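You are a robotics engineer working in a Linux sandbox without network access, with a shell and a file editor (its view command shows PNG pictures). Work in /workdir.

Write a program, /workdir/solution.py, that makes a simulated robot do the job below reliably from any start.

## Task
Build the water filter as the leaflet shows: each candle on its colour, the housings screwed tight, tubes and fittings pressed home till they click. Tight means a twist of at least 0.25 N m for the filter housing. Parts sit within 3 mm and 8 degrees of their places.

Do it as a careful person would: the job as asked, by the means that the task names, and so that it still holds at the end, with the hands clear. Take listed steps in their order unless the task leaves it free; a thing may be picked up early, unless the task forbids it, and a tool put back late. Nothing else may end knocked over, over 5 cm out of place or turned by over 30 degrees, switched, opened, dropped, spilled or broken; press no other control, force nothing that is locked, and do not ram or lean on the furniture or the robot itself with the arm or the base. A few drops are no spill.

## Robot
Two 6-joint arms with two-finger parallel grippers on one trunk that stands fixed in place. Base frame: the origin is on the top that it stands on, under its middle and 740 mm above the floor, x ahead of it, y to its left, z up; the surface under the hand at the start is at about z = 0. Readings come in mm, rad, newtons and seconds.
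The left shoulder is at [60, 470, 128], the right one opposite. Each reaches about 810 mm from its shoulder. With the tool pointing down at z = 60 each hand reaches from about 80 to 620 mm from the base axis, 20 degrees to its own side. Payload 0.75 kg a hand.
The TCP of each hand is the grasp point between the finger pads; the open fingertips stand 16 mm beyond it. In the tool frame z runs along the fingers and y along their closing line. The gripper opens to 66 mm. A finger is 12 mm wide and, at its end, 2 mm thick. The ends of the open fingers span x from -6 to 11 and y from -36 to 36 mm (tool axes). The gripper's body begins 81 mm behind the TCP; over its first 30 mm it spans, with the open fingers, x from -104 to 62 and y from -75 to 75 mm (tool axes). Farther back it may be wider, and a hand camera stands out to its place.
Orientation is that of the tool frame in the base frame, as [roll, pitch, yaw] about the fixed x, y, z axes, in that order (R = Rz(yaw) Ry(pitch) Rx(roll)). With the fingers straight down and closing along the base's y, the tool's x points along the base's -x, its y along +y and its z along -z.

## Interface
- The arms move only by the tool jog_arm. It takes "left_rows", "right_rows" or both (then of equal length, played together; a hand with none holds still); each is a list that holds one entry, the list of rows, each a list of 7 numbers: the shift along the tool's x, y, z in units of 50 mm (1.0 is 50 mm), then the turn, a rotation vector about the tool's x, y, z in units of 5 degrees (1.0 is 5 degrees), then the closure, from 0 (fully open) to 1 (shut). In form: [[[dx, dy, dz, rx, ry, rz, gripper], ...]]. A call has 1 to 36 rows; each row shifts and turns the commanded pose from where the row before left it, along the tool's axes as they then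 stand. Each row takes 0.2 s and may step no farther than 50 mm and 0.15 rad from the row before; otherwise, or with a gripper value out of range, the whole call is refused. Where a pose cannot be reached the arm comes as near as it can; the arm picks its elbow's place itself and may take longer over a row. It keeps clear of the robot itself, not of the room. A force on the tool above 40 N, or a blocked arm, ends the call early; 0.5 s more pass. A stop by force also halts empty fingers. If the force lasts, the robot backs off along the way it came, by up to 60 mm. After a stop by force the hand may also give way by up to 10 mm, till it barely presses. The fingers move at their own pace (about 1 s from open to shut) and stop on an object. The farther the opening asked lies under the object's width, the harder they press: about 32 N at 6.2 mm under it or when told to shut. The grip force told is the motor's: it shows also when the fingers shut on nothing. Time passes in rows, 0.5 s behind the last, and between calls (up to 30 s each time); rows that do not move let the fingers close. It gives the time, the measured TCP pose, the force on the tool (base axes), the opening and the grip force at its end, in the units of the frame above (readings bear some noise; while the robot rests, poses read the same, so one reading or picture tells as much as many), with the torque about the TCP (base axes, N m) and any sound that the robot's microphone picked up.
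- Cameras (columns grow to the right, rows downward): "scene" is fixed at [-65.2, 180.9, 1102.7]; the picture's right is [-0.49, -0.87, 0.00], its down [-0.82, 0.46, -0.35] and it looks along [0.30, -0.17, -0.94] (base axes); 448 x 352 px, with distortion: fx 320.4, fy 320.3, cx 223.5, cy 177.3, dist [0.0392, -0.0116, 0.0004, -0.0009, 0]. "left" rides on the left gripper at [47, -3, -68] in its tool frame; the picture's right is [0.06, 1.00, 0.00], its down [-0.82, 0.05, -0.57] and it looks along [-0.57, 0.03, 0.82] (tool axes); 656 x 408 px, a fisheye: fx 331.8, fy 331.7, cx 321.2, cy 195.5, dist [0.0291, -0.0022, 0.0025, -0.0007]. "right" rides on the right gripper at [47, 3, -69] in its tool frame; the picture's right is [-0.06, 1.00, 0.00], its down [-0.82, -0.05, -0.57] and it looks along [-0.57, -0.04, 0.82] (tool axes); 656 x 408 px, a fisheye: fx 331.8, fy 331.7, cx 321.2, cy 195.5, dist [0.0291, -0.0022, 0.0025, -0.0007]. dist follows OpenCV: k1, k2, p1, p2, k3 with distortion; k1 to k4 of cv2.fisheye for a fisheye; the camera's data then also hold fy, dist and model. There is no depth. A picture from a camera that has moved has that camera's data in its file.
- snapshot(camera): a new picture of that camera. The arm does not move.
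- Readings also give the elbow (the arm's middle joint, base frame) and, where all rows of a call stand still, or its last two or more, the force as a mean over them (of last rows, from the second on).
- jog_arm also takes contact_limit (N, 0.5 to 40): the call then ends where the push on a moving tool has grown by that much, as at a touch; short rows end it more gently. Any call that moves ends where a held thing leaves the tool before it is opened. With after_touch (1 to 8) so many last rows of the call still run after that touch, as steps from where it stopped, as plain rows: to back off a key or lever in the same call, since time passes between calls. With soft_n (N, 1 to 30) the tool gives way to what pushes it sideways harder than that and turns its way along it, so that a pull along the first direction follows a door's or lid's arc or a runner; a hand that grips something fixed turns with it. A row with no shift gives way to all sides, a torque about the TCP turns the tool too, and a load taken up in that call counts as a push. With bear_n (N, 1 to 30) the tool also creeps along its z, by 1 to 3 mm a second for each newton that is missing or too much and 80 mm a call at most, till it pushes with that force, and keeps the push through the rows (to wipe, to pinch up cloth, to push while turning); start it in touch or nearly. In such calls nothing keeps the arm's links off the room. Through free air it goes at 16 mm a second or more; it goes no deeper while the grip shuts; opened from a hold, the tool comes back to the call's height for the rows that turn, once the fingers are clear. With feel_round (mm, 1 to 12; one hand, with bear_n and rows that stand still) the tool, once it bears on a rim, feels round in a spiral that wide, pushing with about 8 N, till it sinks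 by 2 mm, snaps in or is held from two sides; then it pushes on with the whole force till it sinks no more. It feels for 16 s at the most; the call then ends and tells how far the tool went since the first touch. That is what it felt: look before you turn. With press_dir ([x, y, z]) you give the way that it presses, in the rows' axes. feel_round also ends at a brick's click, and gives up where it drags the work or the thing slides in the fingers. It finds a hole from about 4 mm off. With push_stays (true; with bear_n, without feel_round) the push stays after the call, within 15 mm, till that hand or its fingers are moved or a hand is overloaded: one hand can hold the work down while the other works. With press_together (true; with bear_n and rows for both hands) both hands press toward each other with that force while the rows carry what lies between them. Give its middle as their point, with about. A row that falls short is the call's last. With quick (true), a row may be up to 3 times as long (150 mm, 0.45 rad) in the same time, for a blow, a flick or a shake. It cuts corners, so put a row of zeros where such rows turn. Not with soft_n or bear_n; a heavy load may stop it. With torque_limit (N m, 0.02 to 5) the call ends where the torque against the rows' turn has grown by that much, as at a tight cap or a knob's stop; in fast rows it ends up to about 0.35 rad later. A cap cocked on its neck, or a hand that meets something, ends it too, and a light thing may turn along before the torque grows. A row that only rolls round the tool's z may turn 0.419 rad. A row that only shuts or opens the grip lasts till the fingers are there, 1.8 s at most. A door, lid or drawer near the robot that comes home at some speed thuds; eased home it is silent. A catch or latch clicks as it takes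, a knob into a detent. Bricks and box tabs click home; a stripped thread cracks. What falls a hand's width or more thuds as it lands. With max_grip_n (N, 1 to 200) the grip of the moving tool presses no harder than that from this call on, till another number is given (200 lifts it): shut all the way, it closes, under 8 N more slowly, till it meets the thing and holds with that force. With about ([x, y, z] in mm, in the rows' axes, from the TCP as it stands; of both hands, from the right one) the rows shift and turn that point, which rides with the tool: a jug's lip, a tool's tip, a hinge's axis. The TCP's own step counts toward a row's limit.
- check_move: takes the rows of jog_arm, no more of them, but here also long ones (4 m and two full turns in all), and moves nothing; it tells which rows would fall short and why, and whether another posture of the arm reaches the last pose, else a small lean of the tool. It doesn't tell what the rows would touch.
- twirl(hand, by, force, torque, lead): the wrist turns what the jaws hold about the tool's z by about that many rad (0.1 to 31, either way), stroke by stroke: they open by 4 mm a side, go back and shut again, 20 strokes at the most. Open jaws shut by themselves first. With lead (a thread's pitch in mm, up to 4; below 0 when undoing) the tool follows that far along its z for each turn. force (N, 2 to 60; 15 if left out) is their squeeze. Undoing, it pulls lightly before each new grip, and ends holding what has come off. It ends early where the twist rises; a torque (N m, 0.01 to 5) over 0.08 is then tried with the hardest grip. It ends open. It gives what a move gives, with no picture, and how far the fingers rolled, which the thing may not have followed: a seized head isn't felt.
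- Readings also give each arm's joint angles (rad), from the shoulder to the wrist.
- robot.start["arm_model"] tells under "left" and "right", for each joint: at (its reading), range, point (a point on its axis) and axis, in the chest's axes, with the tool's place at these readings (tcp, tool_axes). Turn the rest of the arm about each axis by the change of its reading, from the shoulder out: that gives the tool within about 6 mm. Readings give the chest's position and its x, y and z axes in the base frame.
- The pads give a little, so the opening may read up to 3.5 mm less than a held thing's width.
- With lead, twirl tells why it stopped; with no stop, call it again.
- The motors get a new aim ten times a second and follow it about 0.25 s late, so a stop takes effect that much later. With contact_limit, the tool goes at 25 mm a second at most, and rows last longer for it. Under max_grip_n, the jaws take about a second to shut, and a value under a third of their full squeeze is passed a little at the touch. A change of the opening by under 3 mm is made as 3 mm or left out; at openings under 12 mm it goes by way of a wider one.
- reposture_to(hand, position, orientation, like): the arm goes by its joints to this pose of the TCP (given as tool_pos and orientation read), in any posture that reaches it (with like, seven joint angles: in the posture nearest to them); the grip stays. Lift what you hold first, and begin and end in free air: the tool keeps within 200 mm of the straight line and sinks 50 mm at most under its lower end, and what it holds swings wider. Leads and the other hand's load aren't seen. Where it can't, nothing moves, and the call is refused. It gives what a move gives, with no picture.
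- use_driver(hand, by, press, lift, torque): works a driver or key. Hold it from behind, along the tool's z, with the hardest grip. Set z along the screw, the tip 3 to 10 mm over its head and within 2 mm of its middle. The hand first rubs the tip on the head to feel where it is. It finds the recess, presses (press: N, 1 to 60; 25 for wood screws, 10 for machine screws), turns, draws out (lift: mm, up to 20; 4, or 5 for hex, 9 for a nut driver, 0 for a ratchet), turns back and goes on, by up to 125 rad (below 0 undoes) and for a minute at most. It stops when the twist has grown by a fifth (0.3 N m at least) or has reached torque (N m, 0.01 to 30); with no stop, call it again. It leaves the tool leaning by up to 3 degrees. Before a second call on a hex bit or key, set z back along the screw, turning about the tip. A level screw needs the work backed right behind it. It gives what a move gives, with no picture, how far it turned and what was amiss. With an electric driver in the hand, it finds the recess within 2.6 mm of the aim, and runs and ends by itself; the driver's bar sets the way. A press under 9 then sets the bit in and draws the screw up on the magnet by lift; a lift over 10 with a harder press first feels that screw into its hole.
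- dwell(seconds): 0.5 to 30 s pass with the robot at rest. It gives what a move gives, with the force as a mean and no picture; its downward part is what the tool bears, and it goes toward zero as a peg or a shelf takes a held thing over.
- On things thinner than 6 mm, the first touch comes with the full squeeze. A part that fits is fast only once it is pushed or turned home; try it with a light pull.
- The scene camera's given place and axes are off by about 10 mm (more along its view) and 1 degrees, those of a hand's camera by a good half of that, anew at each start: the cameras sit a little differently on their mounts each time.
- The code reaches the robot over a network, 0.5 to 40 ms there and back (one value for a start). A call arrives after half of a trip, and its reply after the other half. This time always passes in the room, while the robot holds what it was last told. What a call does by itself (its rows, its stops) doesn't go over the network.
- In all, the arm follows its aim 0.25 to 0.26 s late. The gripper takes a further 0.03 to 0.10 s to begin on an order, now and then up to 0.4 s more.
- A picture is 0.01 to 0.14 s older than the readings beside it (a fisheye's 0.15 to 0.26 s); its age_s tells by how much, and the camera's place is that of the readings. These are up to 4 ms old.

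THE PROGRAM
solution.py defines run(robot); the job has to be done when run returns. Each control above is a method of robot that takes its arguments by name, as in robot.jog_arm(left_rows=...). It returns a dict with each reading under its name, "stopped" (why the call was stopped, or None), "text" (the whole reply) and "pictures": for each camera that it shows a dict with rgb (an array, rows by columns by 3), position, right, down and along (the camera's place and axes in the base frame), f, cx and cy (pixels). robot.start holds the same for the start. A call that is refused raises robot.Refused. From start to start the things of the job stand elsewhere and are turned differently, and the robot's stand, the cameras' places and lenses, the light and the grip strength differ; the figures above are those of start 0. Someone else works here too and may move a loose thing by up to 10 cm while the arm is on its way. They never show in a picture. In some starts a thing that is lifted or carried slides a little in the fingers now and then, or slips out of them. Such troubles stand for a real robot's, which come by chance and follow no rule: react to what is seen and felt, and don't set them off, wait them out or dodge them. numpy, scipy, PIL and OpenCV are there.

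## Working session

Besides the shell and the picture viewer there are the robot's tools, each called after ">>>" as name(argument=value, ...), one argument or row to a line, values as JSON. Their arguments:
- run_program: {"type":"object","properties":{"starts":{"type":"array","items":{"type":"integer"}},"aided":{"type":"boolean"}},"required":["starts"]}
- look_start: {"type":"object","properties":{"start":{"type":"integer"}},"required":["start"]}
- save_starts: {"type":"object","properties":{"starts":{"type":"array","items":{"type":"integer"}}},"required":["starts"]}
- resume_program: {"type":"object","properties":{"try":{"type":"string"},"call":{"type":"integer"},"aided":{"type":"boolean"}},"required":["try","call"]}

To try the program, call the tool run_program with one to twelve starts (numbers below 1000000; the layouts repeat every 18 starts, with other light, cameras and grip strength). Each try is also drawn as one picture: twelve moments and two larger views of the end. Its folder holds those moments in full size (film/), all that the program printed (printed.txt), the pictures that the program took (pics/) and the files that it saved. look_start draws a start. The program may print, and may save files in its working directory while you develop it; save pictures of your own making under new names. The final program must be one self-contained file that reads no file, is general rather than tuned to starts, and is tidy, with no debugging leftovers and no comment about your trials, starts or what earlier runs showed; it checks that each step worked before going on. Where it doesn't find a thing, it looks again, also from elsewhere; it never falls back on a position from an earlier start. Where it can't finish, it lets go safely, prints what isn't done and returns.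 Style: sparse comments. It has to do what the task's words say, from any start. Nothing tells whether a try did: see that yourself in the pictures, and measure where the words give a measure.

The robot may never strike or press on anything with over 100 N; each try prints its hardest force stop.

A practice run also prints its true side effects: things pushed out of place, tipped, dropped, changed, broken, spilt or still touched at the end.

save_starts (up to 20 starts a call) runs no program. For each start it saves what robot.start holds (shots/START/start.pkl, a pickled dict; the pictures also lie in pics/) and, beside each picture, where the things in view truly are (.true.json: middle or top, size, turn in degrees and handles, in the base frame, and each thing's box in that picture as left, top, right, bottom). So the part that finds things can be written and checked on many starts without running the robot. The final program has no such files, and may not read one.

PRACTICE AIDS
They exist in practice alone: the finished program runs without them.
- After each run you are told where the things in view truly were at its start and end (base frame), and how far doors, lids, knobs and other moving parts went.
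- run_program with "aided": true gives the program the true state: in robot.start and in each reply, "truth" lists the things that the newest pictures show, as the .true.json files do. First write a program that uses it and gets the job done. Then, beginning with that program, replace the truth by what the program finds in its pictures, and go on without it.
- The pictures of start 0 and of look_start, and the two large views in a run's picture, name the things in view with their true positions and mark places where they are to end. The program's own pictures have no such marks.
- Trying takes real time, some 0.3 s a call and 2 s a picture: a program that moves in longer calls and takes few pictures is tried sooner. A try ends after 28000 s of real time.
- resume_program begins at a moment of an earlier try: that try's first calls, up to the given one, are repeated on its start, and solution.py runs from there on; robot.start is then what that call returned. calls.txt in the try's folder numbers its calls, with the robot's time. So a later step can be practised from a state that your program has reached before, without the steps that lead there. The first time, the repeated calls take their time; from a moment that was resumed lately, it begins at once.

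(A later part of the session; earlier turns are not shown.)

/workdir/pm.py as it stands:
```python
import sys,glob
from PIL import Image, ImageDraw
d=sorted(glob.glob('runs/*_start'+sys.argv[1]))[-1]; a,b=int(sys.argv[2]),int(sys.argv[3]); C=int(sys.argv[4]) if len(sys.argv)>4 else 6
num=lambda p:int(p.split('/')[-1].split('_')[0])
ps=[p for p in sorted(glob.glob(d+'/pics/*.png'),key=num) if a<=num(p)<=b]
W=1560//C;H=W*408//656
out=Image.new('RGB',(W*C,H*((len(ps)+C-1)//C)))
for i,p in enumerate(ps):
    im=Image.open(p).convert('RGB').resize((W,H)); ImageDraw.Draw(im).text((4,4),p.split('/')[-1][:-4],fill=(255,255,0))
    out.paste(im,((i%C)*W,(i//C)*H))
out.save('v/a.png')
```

View /workdir/v/a.png

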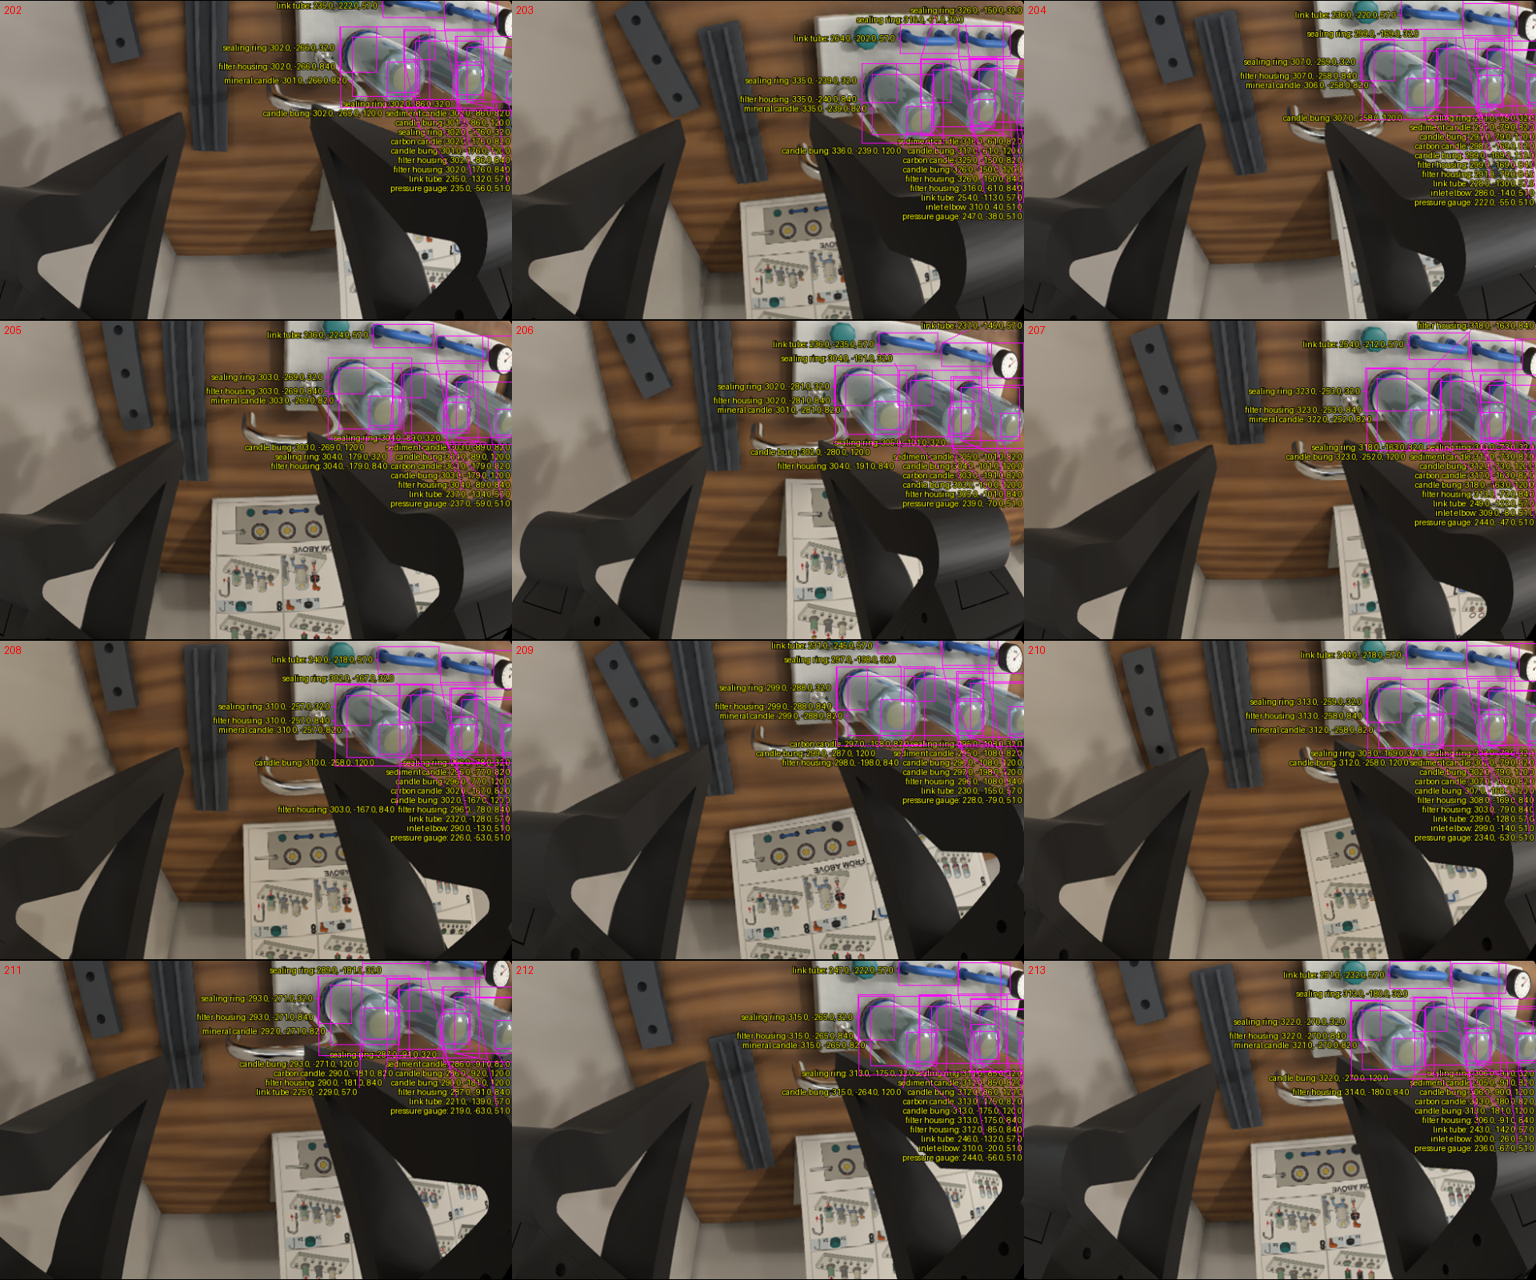

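```bash
cd /workdir && for d in runs/057_*; do echo -n "$d $(ls $d/pics/*.png | wc -l): "; grep snapshot $d/calls.txt | awk '{printf "%s ",$1}' | awk '{p=0; for(i=1;i<=NF;i++){ if($i>62) printf "%d ", $i-p; p=$i}; print ""}'; done; ls runs/057_start212/pics | head -4; ls runs/057_start212/film
python3 - <<'E'
import glob
from PIL import Image, ImageDraw
ds=sorted(glob.glob('/workdir/runs/057_start*'))
W,H=390,243
out=Image.new('RGB',(W*4,H*3))
for i,d in enumerate(ds):
    im=Image.open(d+'/film.png').convert('RGB').crop((140,660,520,897)).resize((W,H))
    ImageDraw.Draw(im).text((4,4),d.split('start')[1],fill=(255,0,0))
    out.paste(im,((i%4)*W,(i//4)*H))
out.save('/workdir/v/b.png')
E
python3 pm.py 212 0 2000 10
```

```text
runs/057_start202 137: 4 5 3 9 18 3 16 3 3 3 7 13 3 15 3 22 3 3 3 7 14 3 18 3 3 3 8 5 11 3 3 3 11 6 10 3 3 3 10 6 10 3 13 3 7 5 3 7 10 11 3 3 3 7 10 11 3 3 3 10 7 11 3 3 3 10 6 58 3 3 3 10 7 57 3 3 3 7 6 53 3 3 3 7 5 11 3 3 7 14 3 3 7 12 11 3 3 10 4 3 6 3 3 3 10 11 13 3 5 13 3 3 7 9 
runs/057_start203 148: 4 3 3 7 17 3 3 3 12 3 3 3 3 3 7 18 3 3 3 7 13 3 16 3 3 3 11 5 10 3 3 3 7 6 10 3 3 3 7 5 10 3 5 5 3 7 4 11 3 3 3 7 5 4 13 4 13 4 13 4 12 7 11 4 11 11 3 3 3 7 7 11 3 3 3 10 7 61 3 3 3 8 7 71 3 3 3 8 6 61 3 3 3 8 6 11 3 3 8 11 9 3 3 9 4 13 3 3 10 4 3 6 3 3 3 11 13 11 3 7 11 3 3 7 7 
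runs/057_start204 134: 4 5 3 7 13 3 17 3 3 3 7 14 3 3 3 7 14 3 3 3 9 5 10 3 3 3 10 12 11 3 3 3 7 8 10 3 5 5 3 7 7 4 8 11 3 5 3 7 4 11 3 3 3 8 4 11 3 3 3 7 10 59 3 3 3 3 3 7 6 59 3 3 3 7 7 60 3 3 3 9 7 10 3 3 7 6 12 3 3 7 5 13 3 3 9 4 3 7 3 3 3 10 6 11 3 7 11 3 3 7 6 
runs/057_start205 138: 3 4 5 3 7 15 3 14 3 21 3 3 3 8 17 3 3 3 8 14 3 16 3 16 3 3 3 7 5 10 3 3 3 7 7 10 3 3 3 11 5 10 3 5 5 3 9 6 11 3 3 3 7 4 12 3 3 3 10 4 11 3 3 3 7 6 62 3 3 3 7 6 64 3 3 3 7 6 58 3 3 3 10 6 10 3 3 7 9 12 3 3 7 6 12 3 3 12 4 3 6 3 3 3 8 7 4 10 11 3 6 11 3 3 7 5 
runs/057_start206 138: 4 5 3 7 15 3 17 3 3 3 7 13 3 20 3 3 3 7 14 3 14 3 14 3 3 3 7 12 10 3 3 3 7 10 11 3 3 3 9 6 11 3 11 3 7 5 3 11 5 11 3 5 3 7 5 11 3 3 3 8 4 11 3 3 3 7 6 58 3 3 3 10 6 61 3 3 3 7 6 59 3 3 3 7 9 11 3 3 9 12 11 3 3 7 5 12 3 3 10 4 3 8 3 3 3 8 6 11 3 9 11 3 3 9 5 
runs/057_start207 144: 4 5 3 7 18 3 15 3 16 3 21 3 5 3 12 3 3 3 3 3 8 13 3 3 3 9 17 3 18 3 3 3 10 8 10 3 3 3 7 6 10 3 3 3 7 12 11 3 5 5 3 7 6 11 3 3 3 7 5 11 3 3 3 10 8 4 5 12 3 3 3 7 7 65 3 3 3 9 6 58 3 3 3 7 7 60 3 3 3 11 5 11 3 3 7 6 12 3 3 10 12 11 3 3 12 4 3 6 3 3 3 7 6 11 3 6 11 3 3 9 5 
runs/057_start208 160: 4 5 3 11 3 3 3 3 3 3 6 8 3 3 4 4 3 7 16 3 3 3 11 18 3 10 3 17 3 3 3 7 14 3 3 3 7 5 10 3 3 3 9 12 10 3 3 3 7 12 10 3 8 3 7 5 3 7 5 11 3 3 3 8 6 11 3 3 3 8 8 12 3 3 3 9 7 64 3 3 3 7 6 53 3 3 3 8 3 3 3 3 3 8 8 3 3 4 5 3 8 6 64 3 3 3 7 10 12 3 3 7 15 3 3 7 5 13 3 3 9 4 3 9 3 3 3 7 13 12 3 6 12 3 3 11 9 
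runs/057_start209 129: 4 5 3 10 17 3 3 3 10 17 3 3 3 7 16 3 3 3 9 8 10 3 3 3 10 5 10 3 3 3 7 6 11 3 5 5 3 7 5 11 3 3 3 11 6 11 3 3 3 7 4 12 3 3 3 7 7 67 3 3 3 7 6 56 3 3 3 3 7 8 62 3 3 3 10 5 11 3 3 9 6 11 3 3 7 12 12 3 3 13 4 3 10 3 3 3 7 7 11 3 8 11 3 3 11 5 
runs/057_start210 141: 4 5 3 9 17 3 3 3 8 13 3 3 3 7 14 3 3 3 7 5 11 3 3 3 10 7 10 3 3 3 9 6 10 3 5 5 3 7 9 11 3 3 3 7 4 11 3 3 3 7 7 11 3 3 3 11 7 55 3 3 3 8 6 58 3 3 3 8 3 3 3 3 3 11 8 3 3 3 3 3 7 6 68 3 3 3 8 6 11 3 3 7 5 11 3 3 10 7 13 3 3 10 4 3 8 3 3 3 7 9 13 3 6 11 3 3 7 6 
runs/057_start211 134: 4 5 3 7 17 3 3 3 7 11 3 13 3 21 3 3 3 7 14 3 3 3 8 11 10 3 3 3 7 5 11 3 3 3 7 7 10 3 12 3 8 5 3 8 4 11 3 3 3 7 4 11 3 3 3 8 4 11 3 3 3 7 7 62 3 3 3 7 6 53 3 3 3 11 6 58 3 3 3 9 8 11 3 3 7 5 12 3 3 11 12 11 3 3 9 4 3 6 3 3 3 9 6 11 3 10 11 3 3 8 6 
runs/057_start212 144: 4 3 3 8 14 3 3 3 7 13 3 20 3 11 3 21 3 14 3 18 3 20 3 3 3 9 13 3 18 3 21 3 3 3 11 12 12 3 3 3 9 6 10 3 3 3 11 9 10 3 5 5 3 7 4 11 3 5 3 7 7 11 3 3 3 7 4 12 3 3 3 9 6 63 3 3 3 11 6 61 3 3 3 7 6 57 3 3 3 11 5 12 3 3 11 12 9 3 3 9 8 13 3 3 9 4 3 11 3 3 3 7 6 10 3 6 11 3 3 8 5 
runs/057_start213 141: 4 5 3 7 13 3 11 3 20 3 3 3 7 13 3 3 3 9 10 3 3 3 7 6 10 3 3 3 9 3 3 3 3 3 7 8 10 3 3 3 7 5 10 3 8 3 7 6 3 9 4 11 3 5 3 7 9 11 3 3 3 8 6 11 3 3 3 7 6 57 3 3 3 7 6 63 3 3 3 3 11 7 58 3 3 3 11 5 10 3 3 9 5 12 3 3 7 5 13 3 3 9 4 3 6 3 3 3 7 10 11 3 6 11 3 3 7 5 
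000_left.json
000_left.png
000_right.json
000_right.png
00_0s.png
01_50s.png
02_89s.png
03_144s.png
04_224s.png
05_343s.png
06_471s.png
07_645s.png
08_795s.png
09_982s.png
10_1147s.png
11_1353s.png
```

View /workdir/v/a.png

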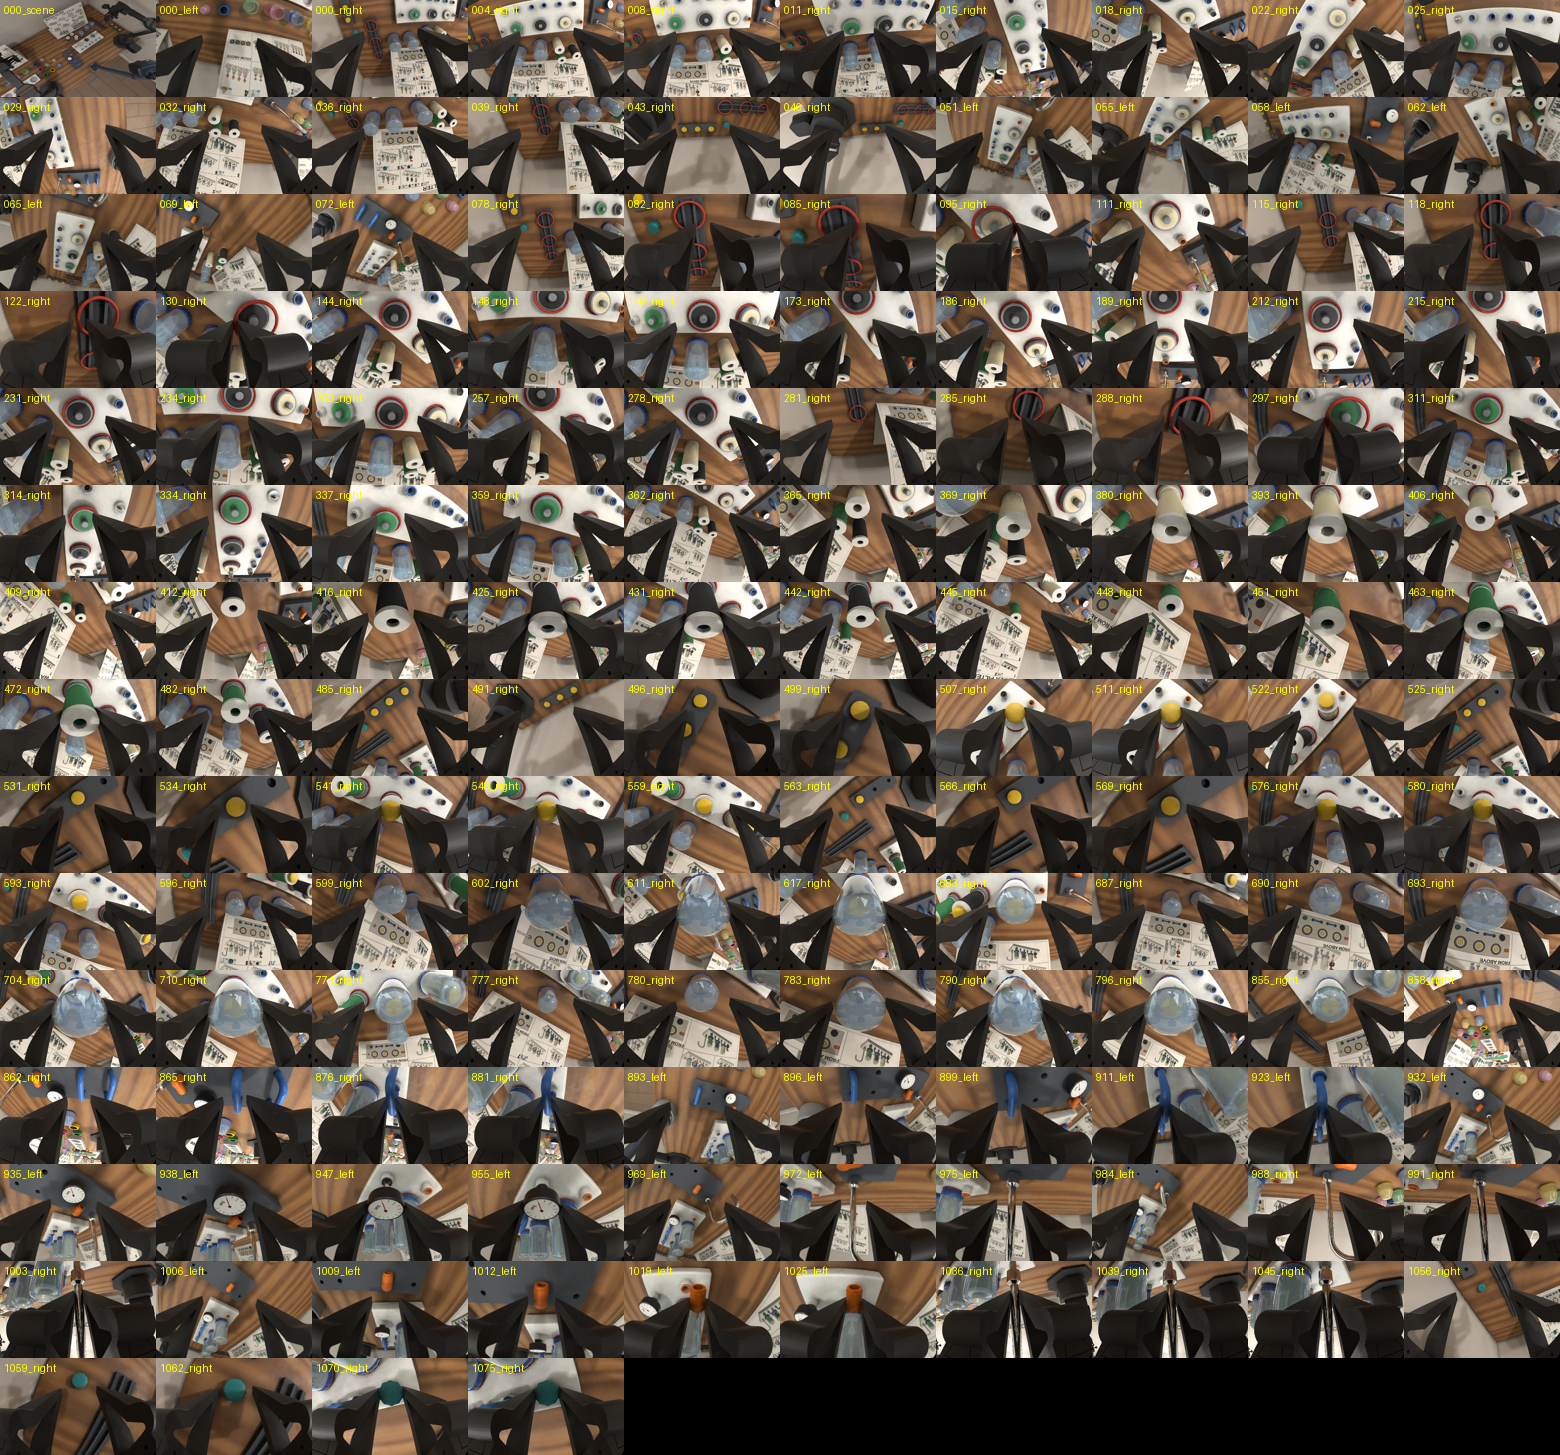

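View /workdir/runs/057_start211/film.png

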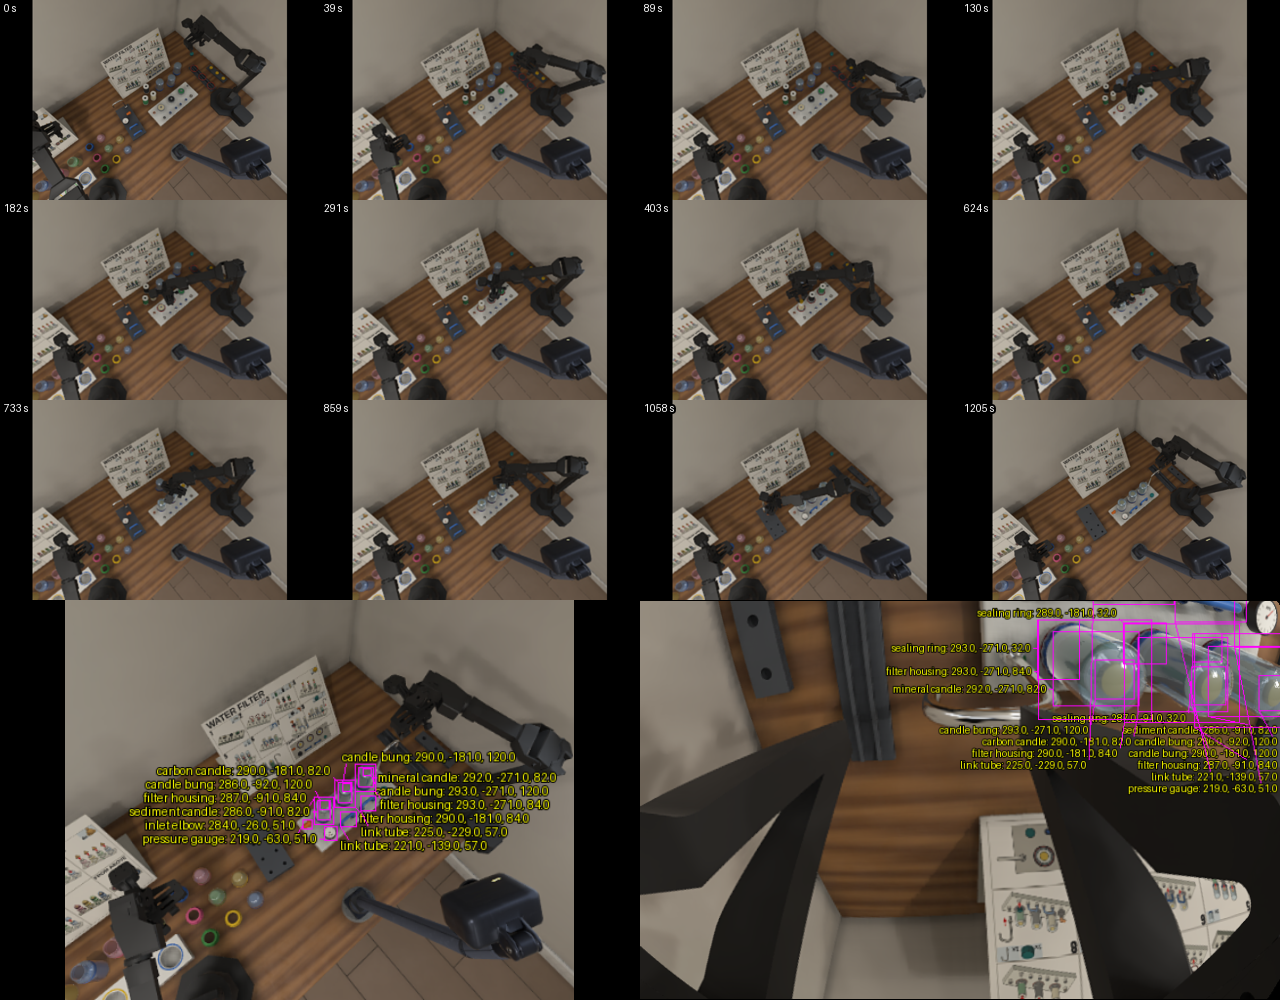

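```bash
cd /workdir && python3 - <<'E'
import glob
from PIL import Image, ImageDraw
num=lambda p:int(p.split('/')[-1].split('_')[0])
def seq(s):
    d=f'runs/057_start{s}'
    ps=[p for p in sorted(glob.glob(d+'/pics/*.png'),key=num) if num(p)>0]
    calls=[int(l.split()[0]) for l in open(d+'/calls.txt') if 'snapshot' in l]
    return ps,calls
rows=[]
for s in range(202,214):
    ps,c=seq(s)
    g=[b-a for a,b in zip([0]+c,c)]
    i=22
    while i<len(g)-5:
        if all(x<=3 for x in g[i:i+4]) and g[i-1]>4:
            rows.append((s,ps[i-1:i+9])); print(s,c[i],g[i-2:i+10]); i+=12
        else: i+=1
W=156;H=97
out=Image.new('RGB',(W*10,H*(len(rows)+0)+352))
for r,(s,ps) in enumerate(rows):
    for k,p in enumerate(ps):
        im=Image.open(p).convert('RGB').resize((W,H)); ImageDraw.Draw(im).text((2,2),f'{s}/{num(p)}',fill=(255,255,0)); out.paste(im,(k*W,r*H))
for k,s in enumerate((202,209,211)):
    im=Image.open(sorted(glob.glob(f'runs/057_start{s}/film/*'))[-1]).convert('RGB'); print(im.size)
    out.paste(im.crop((170,100,330,226)).resize((448,352),Image.LANCZOS),(k*448,H*len(rows)))
out.save('v/a.png')
E
```

```text
203 120 [3, 12, 3, 3, 3, 3, 3, 7, 18, 3, 3, 3]
204 489 [10, 59, 3, 3, 3, 3, 3, 7, 6, 59, 3, 3]
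207 186 [3, 12, 3, 3, 3, 3, 3, 8, 13, 3, 3, 3]
208 88 [3, 11, 3, 3, 3, 3, 3, 3, 6, 8, 3, 3]
208 674 [3, 8, 3, 3, 3, 3, 3, 8, 8, 3, 3, 4]
209 551 [6, 56, 3, 3, 3, 3, 7, 8, 62, 3, 3, 3]
210 553 [3, 8, 3, 3, 3, 3, 3, 11, 8, 3, 3, 3]
213 241 [3, 9, 3, 3, 3, 3, 3, 7, 8, 10, 3, 3]
213 602 [6, 63, 3, 3, 3, 3, 11, 7, 58, 3, 3, 3]
(640, 400)
(640, 400)
(640, 400)
```

View /workdir/v/a.png

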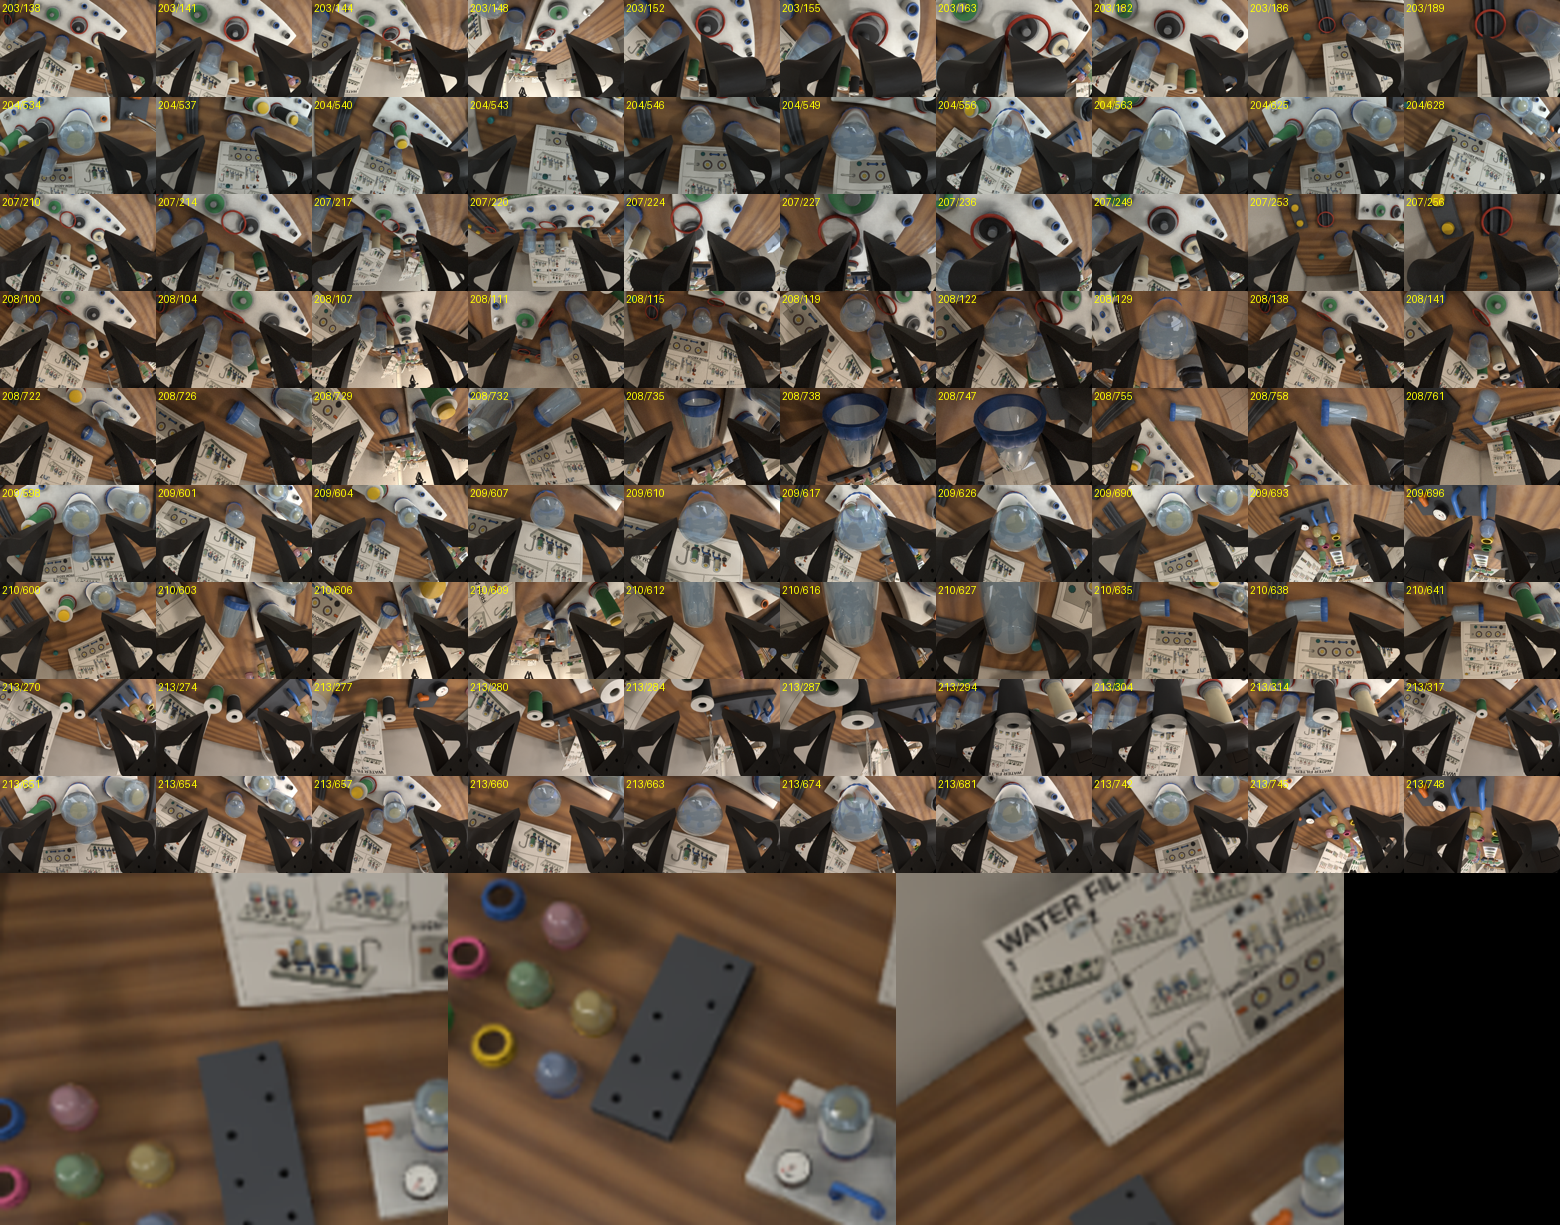

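```bash
cd /workdir && python3 - <<'E'
import glob
from PIL import Image, ImageDraw
num=lambda p:int(p.split('/')[-1].split('_')[0])
out=Image.new('RGB',(1560,800+2*162))
for k,s in enumerate((202,209,211,205)):
    im=Image.open(sorted(glob.glob(f'runs/057_start{s}/film/*'))[-1]).convert('RGB'); ImageDraw.Draw(im).text((4,4),str(s),fill=(255,255,0))
    out.paste(im,((k%2)*640,(k//2)*400))
for r,(s,a,b) in enumerate(((207,140,214),(213,252,274))):
    ps=[p for p in sorted(glob.glob(f'runs/057_start{s}/pics/*.png'),key=num) if a<=num(p)<=b][-6:]
    for k,p in enumerate(ps):
        im=Image.open(p).convert('RGB').resize((260,162)); ImageDraw.Draw(im).text((2,2),f'{s}/{num(p)}',fill=(255,255,0)); out.paste(im,(k*260,800+r*162))
out.save('v/a.png')
E
cmp solution.py runs/057_start202/solution.py && echo same
```

```text
same
```

View /workdir/v/a.png

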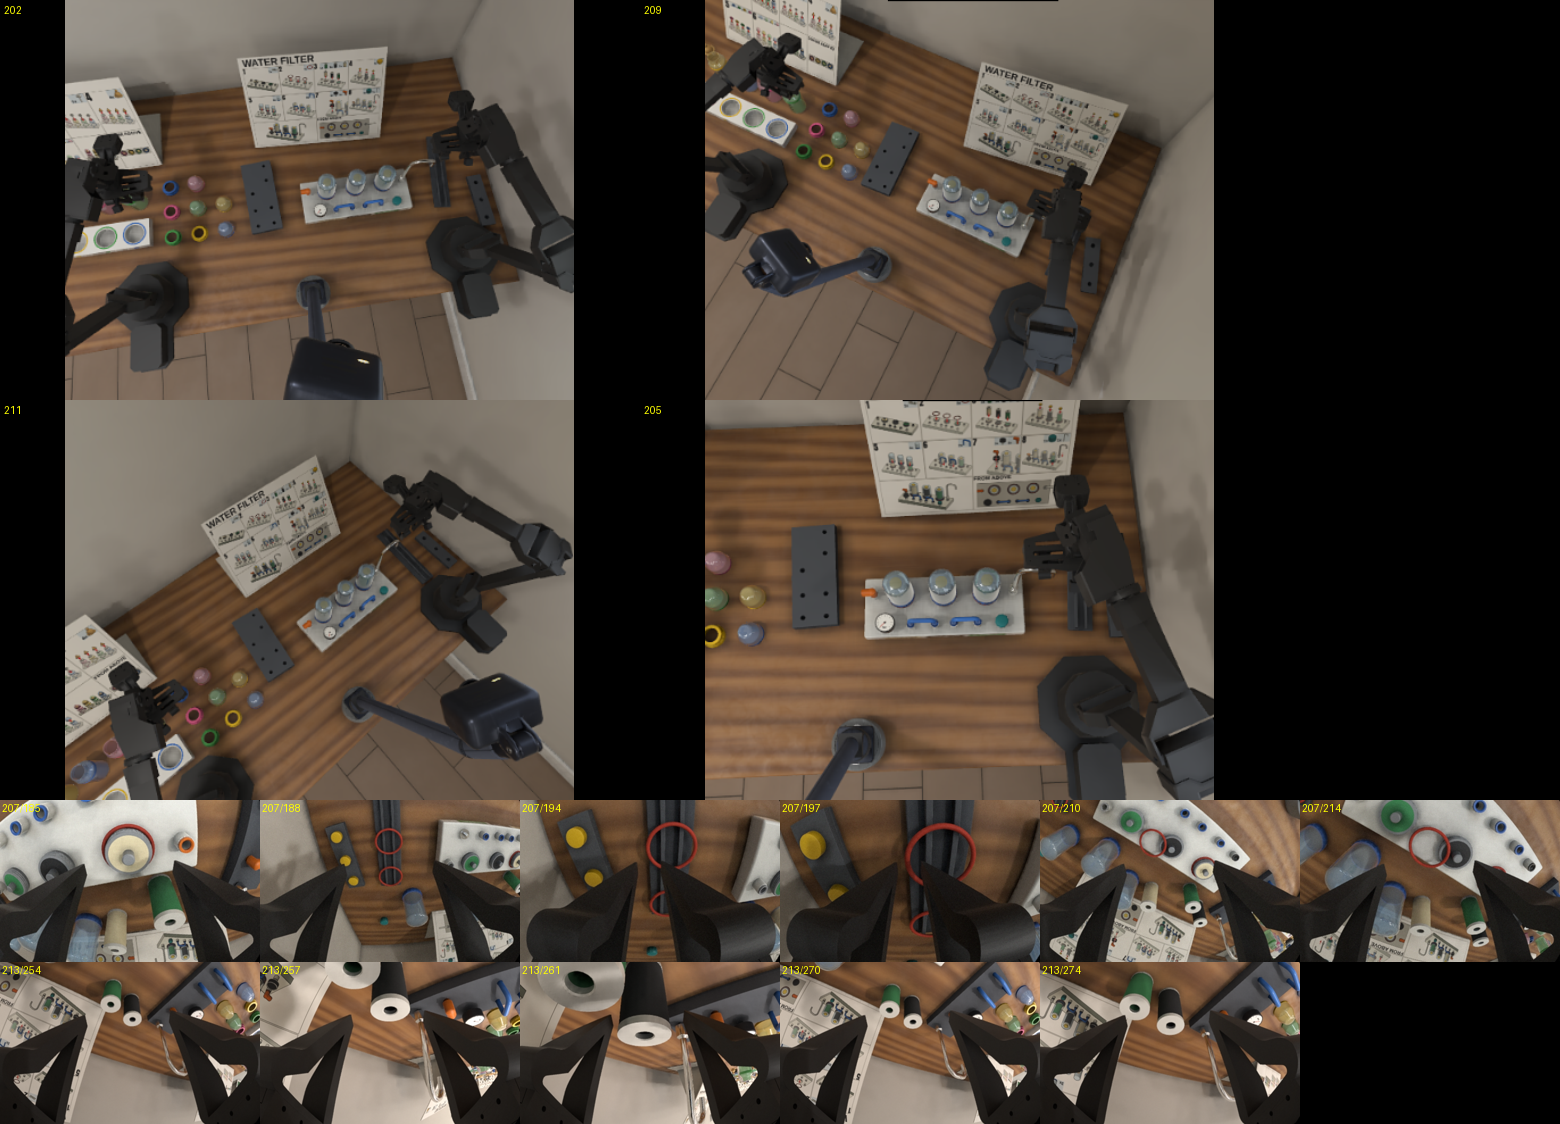

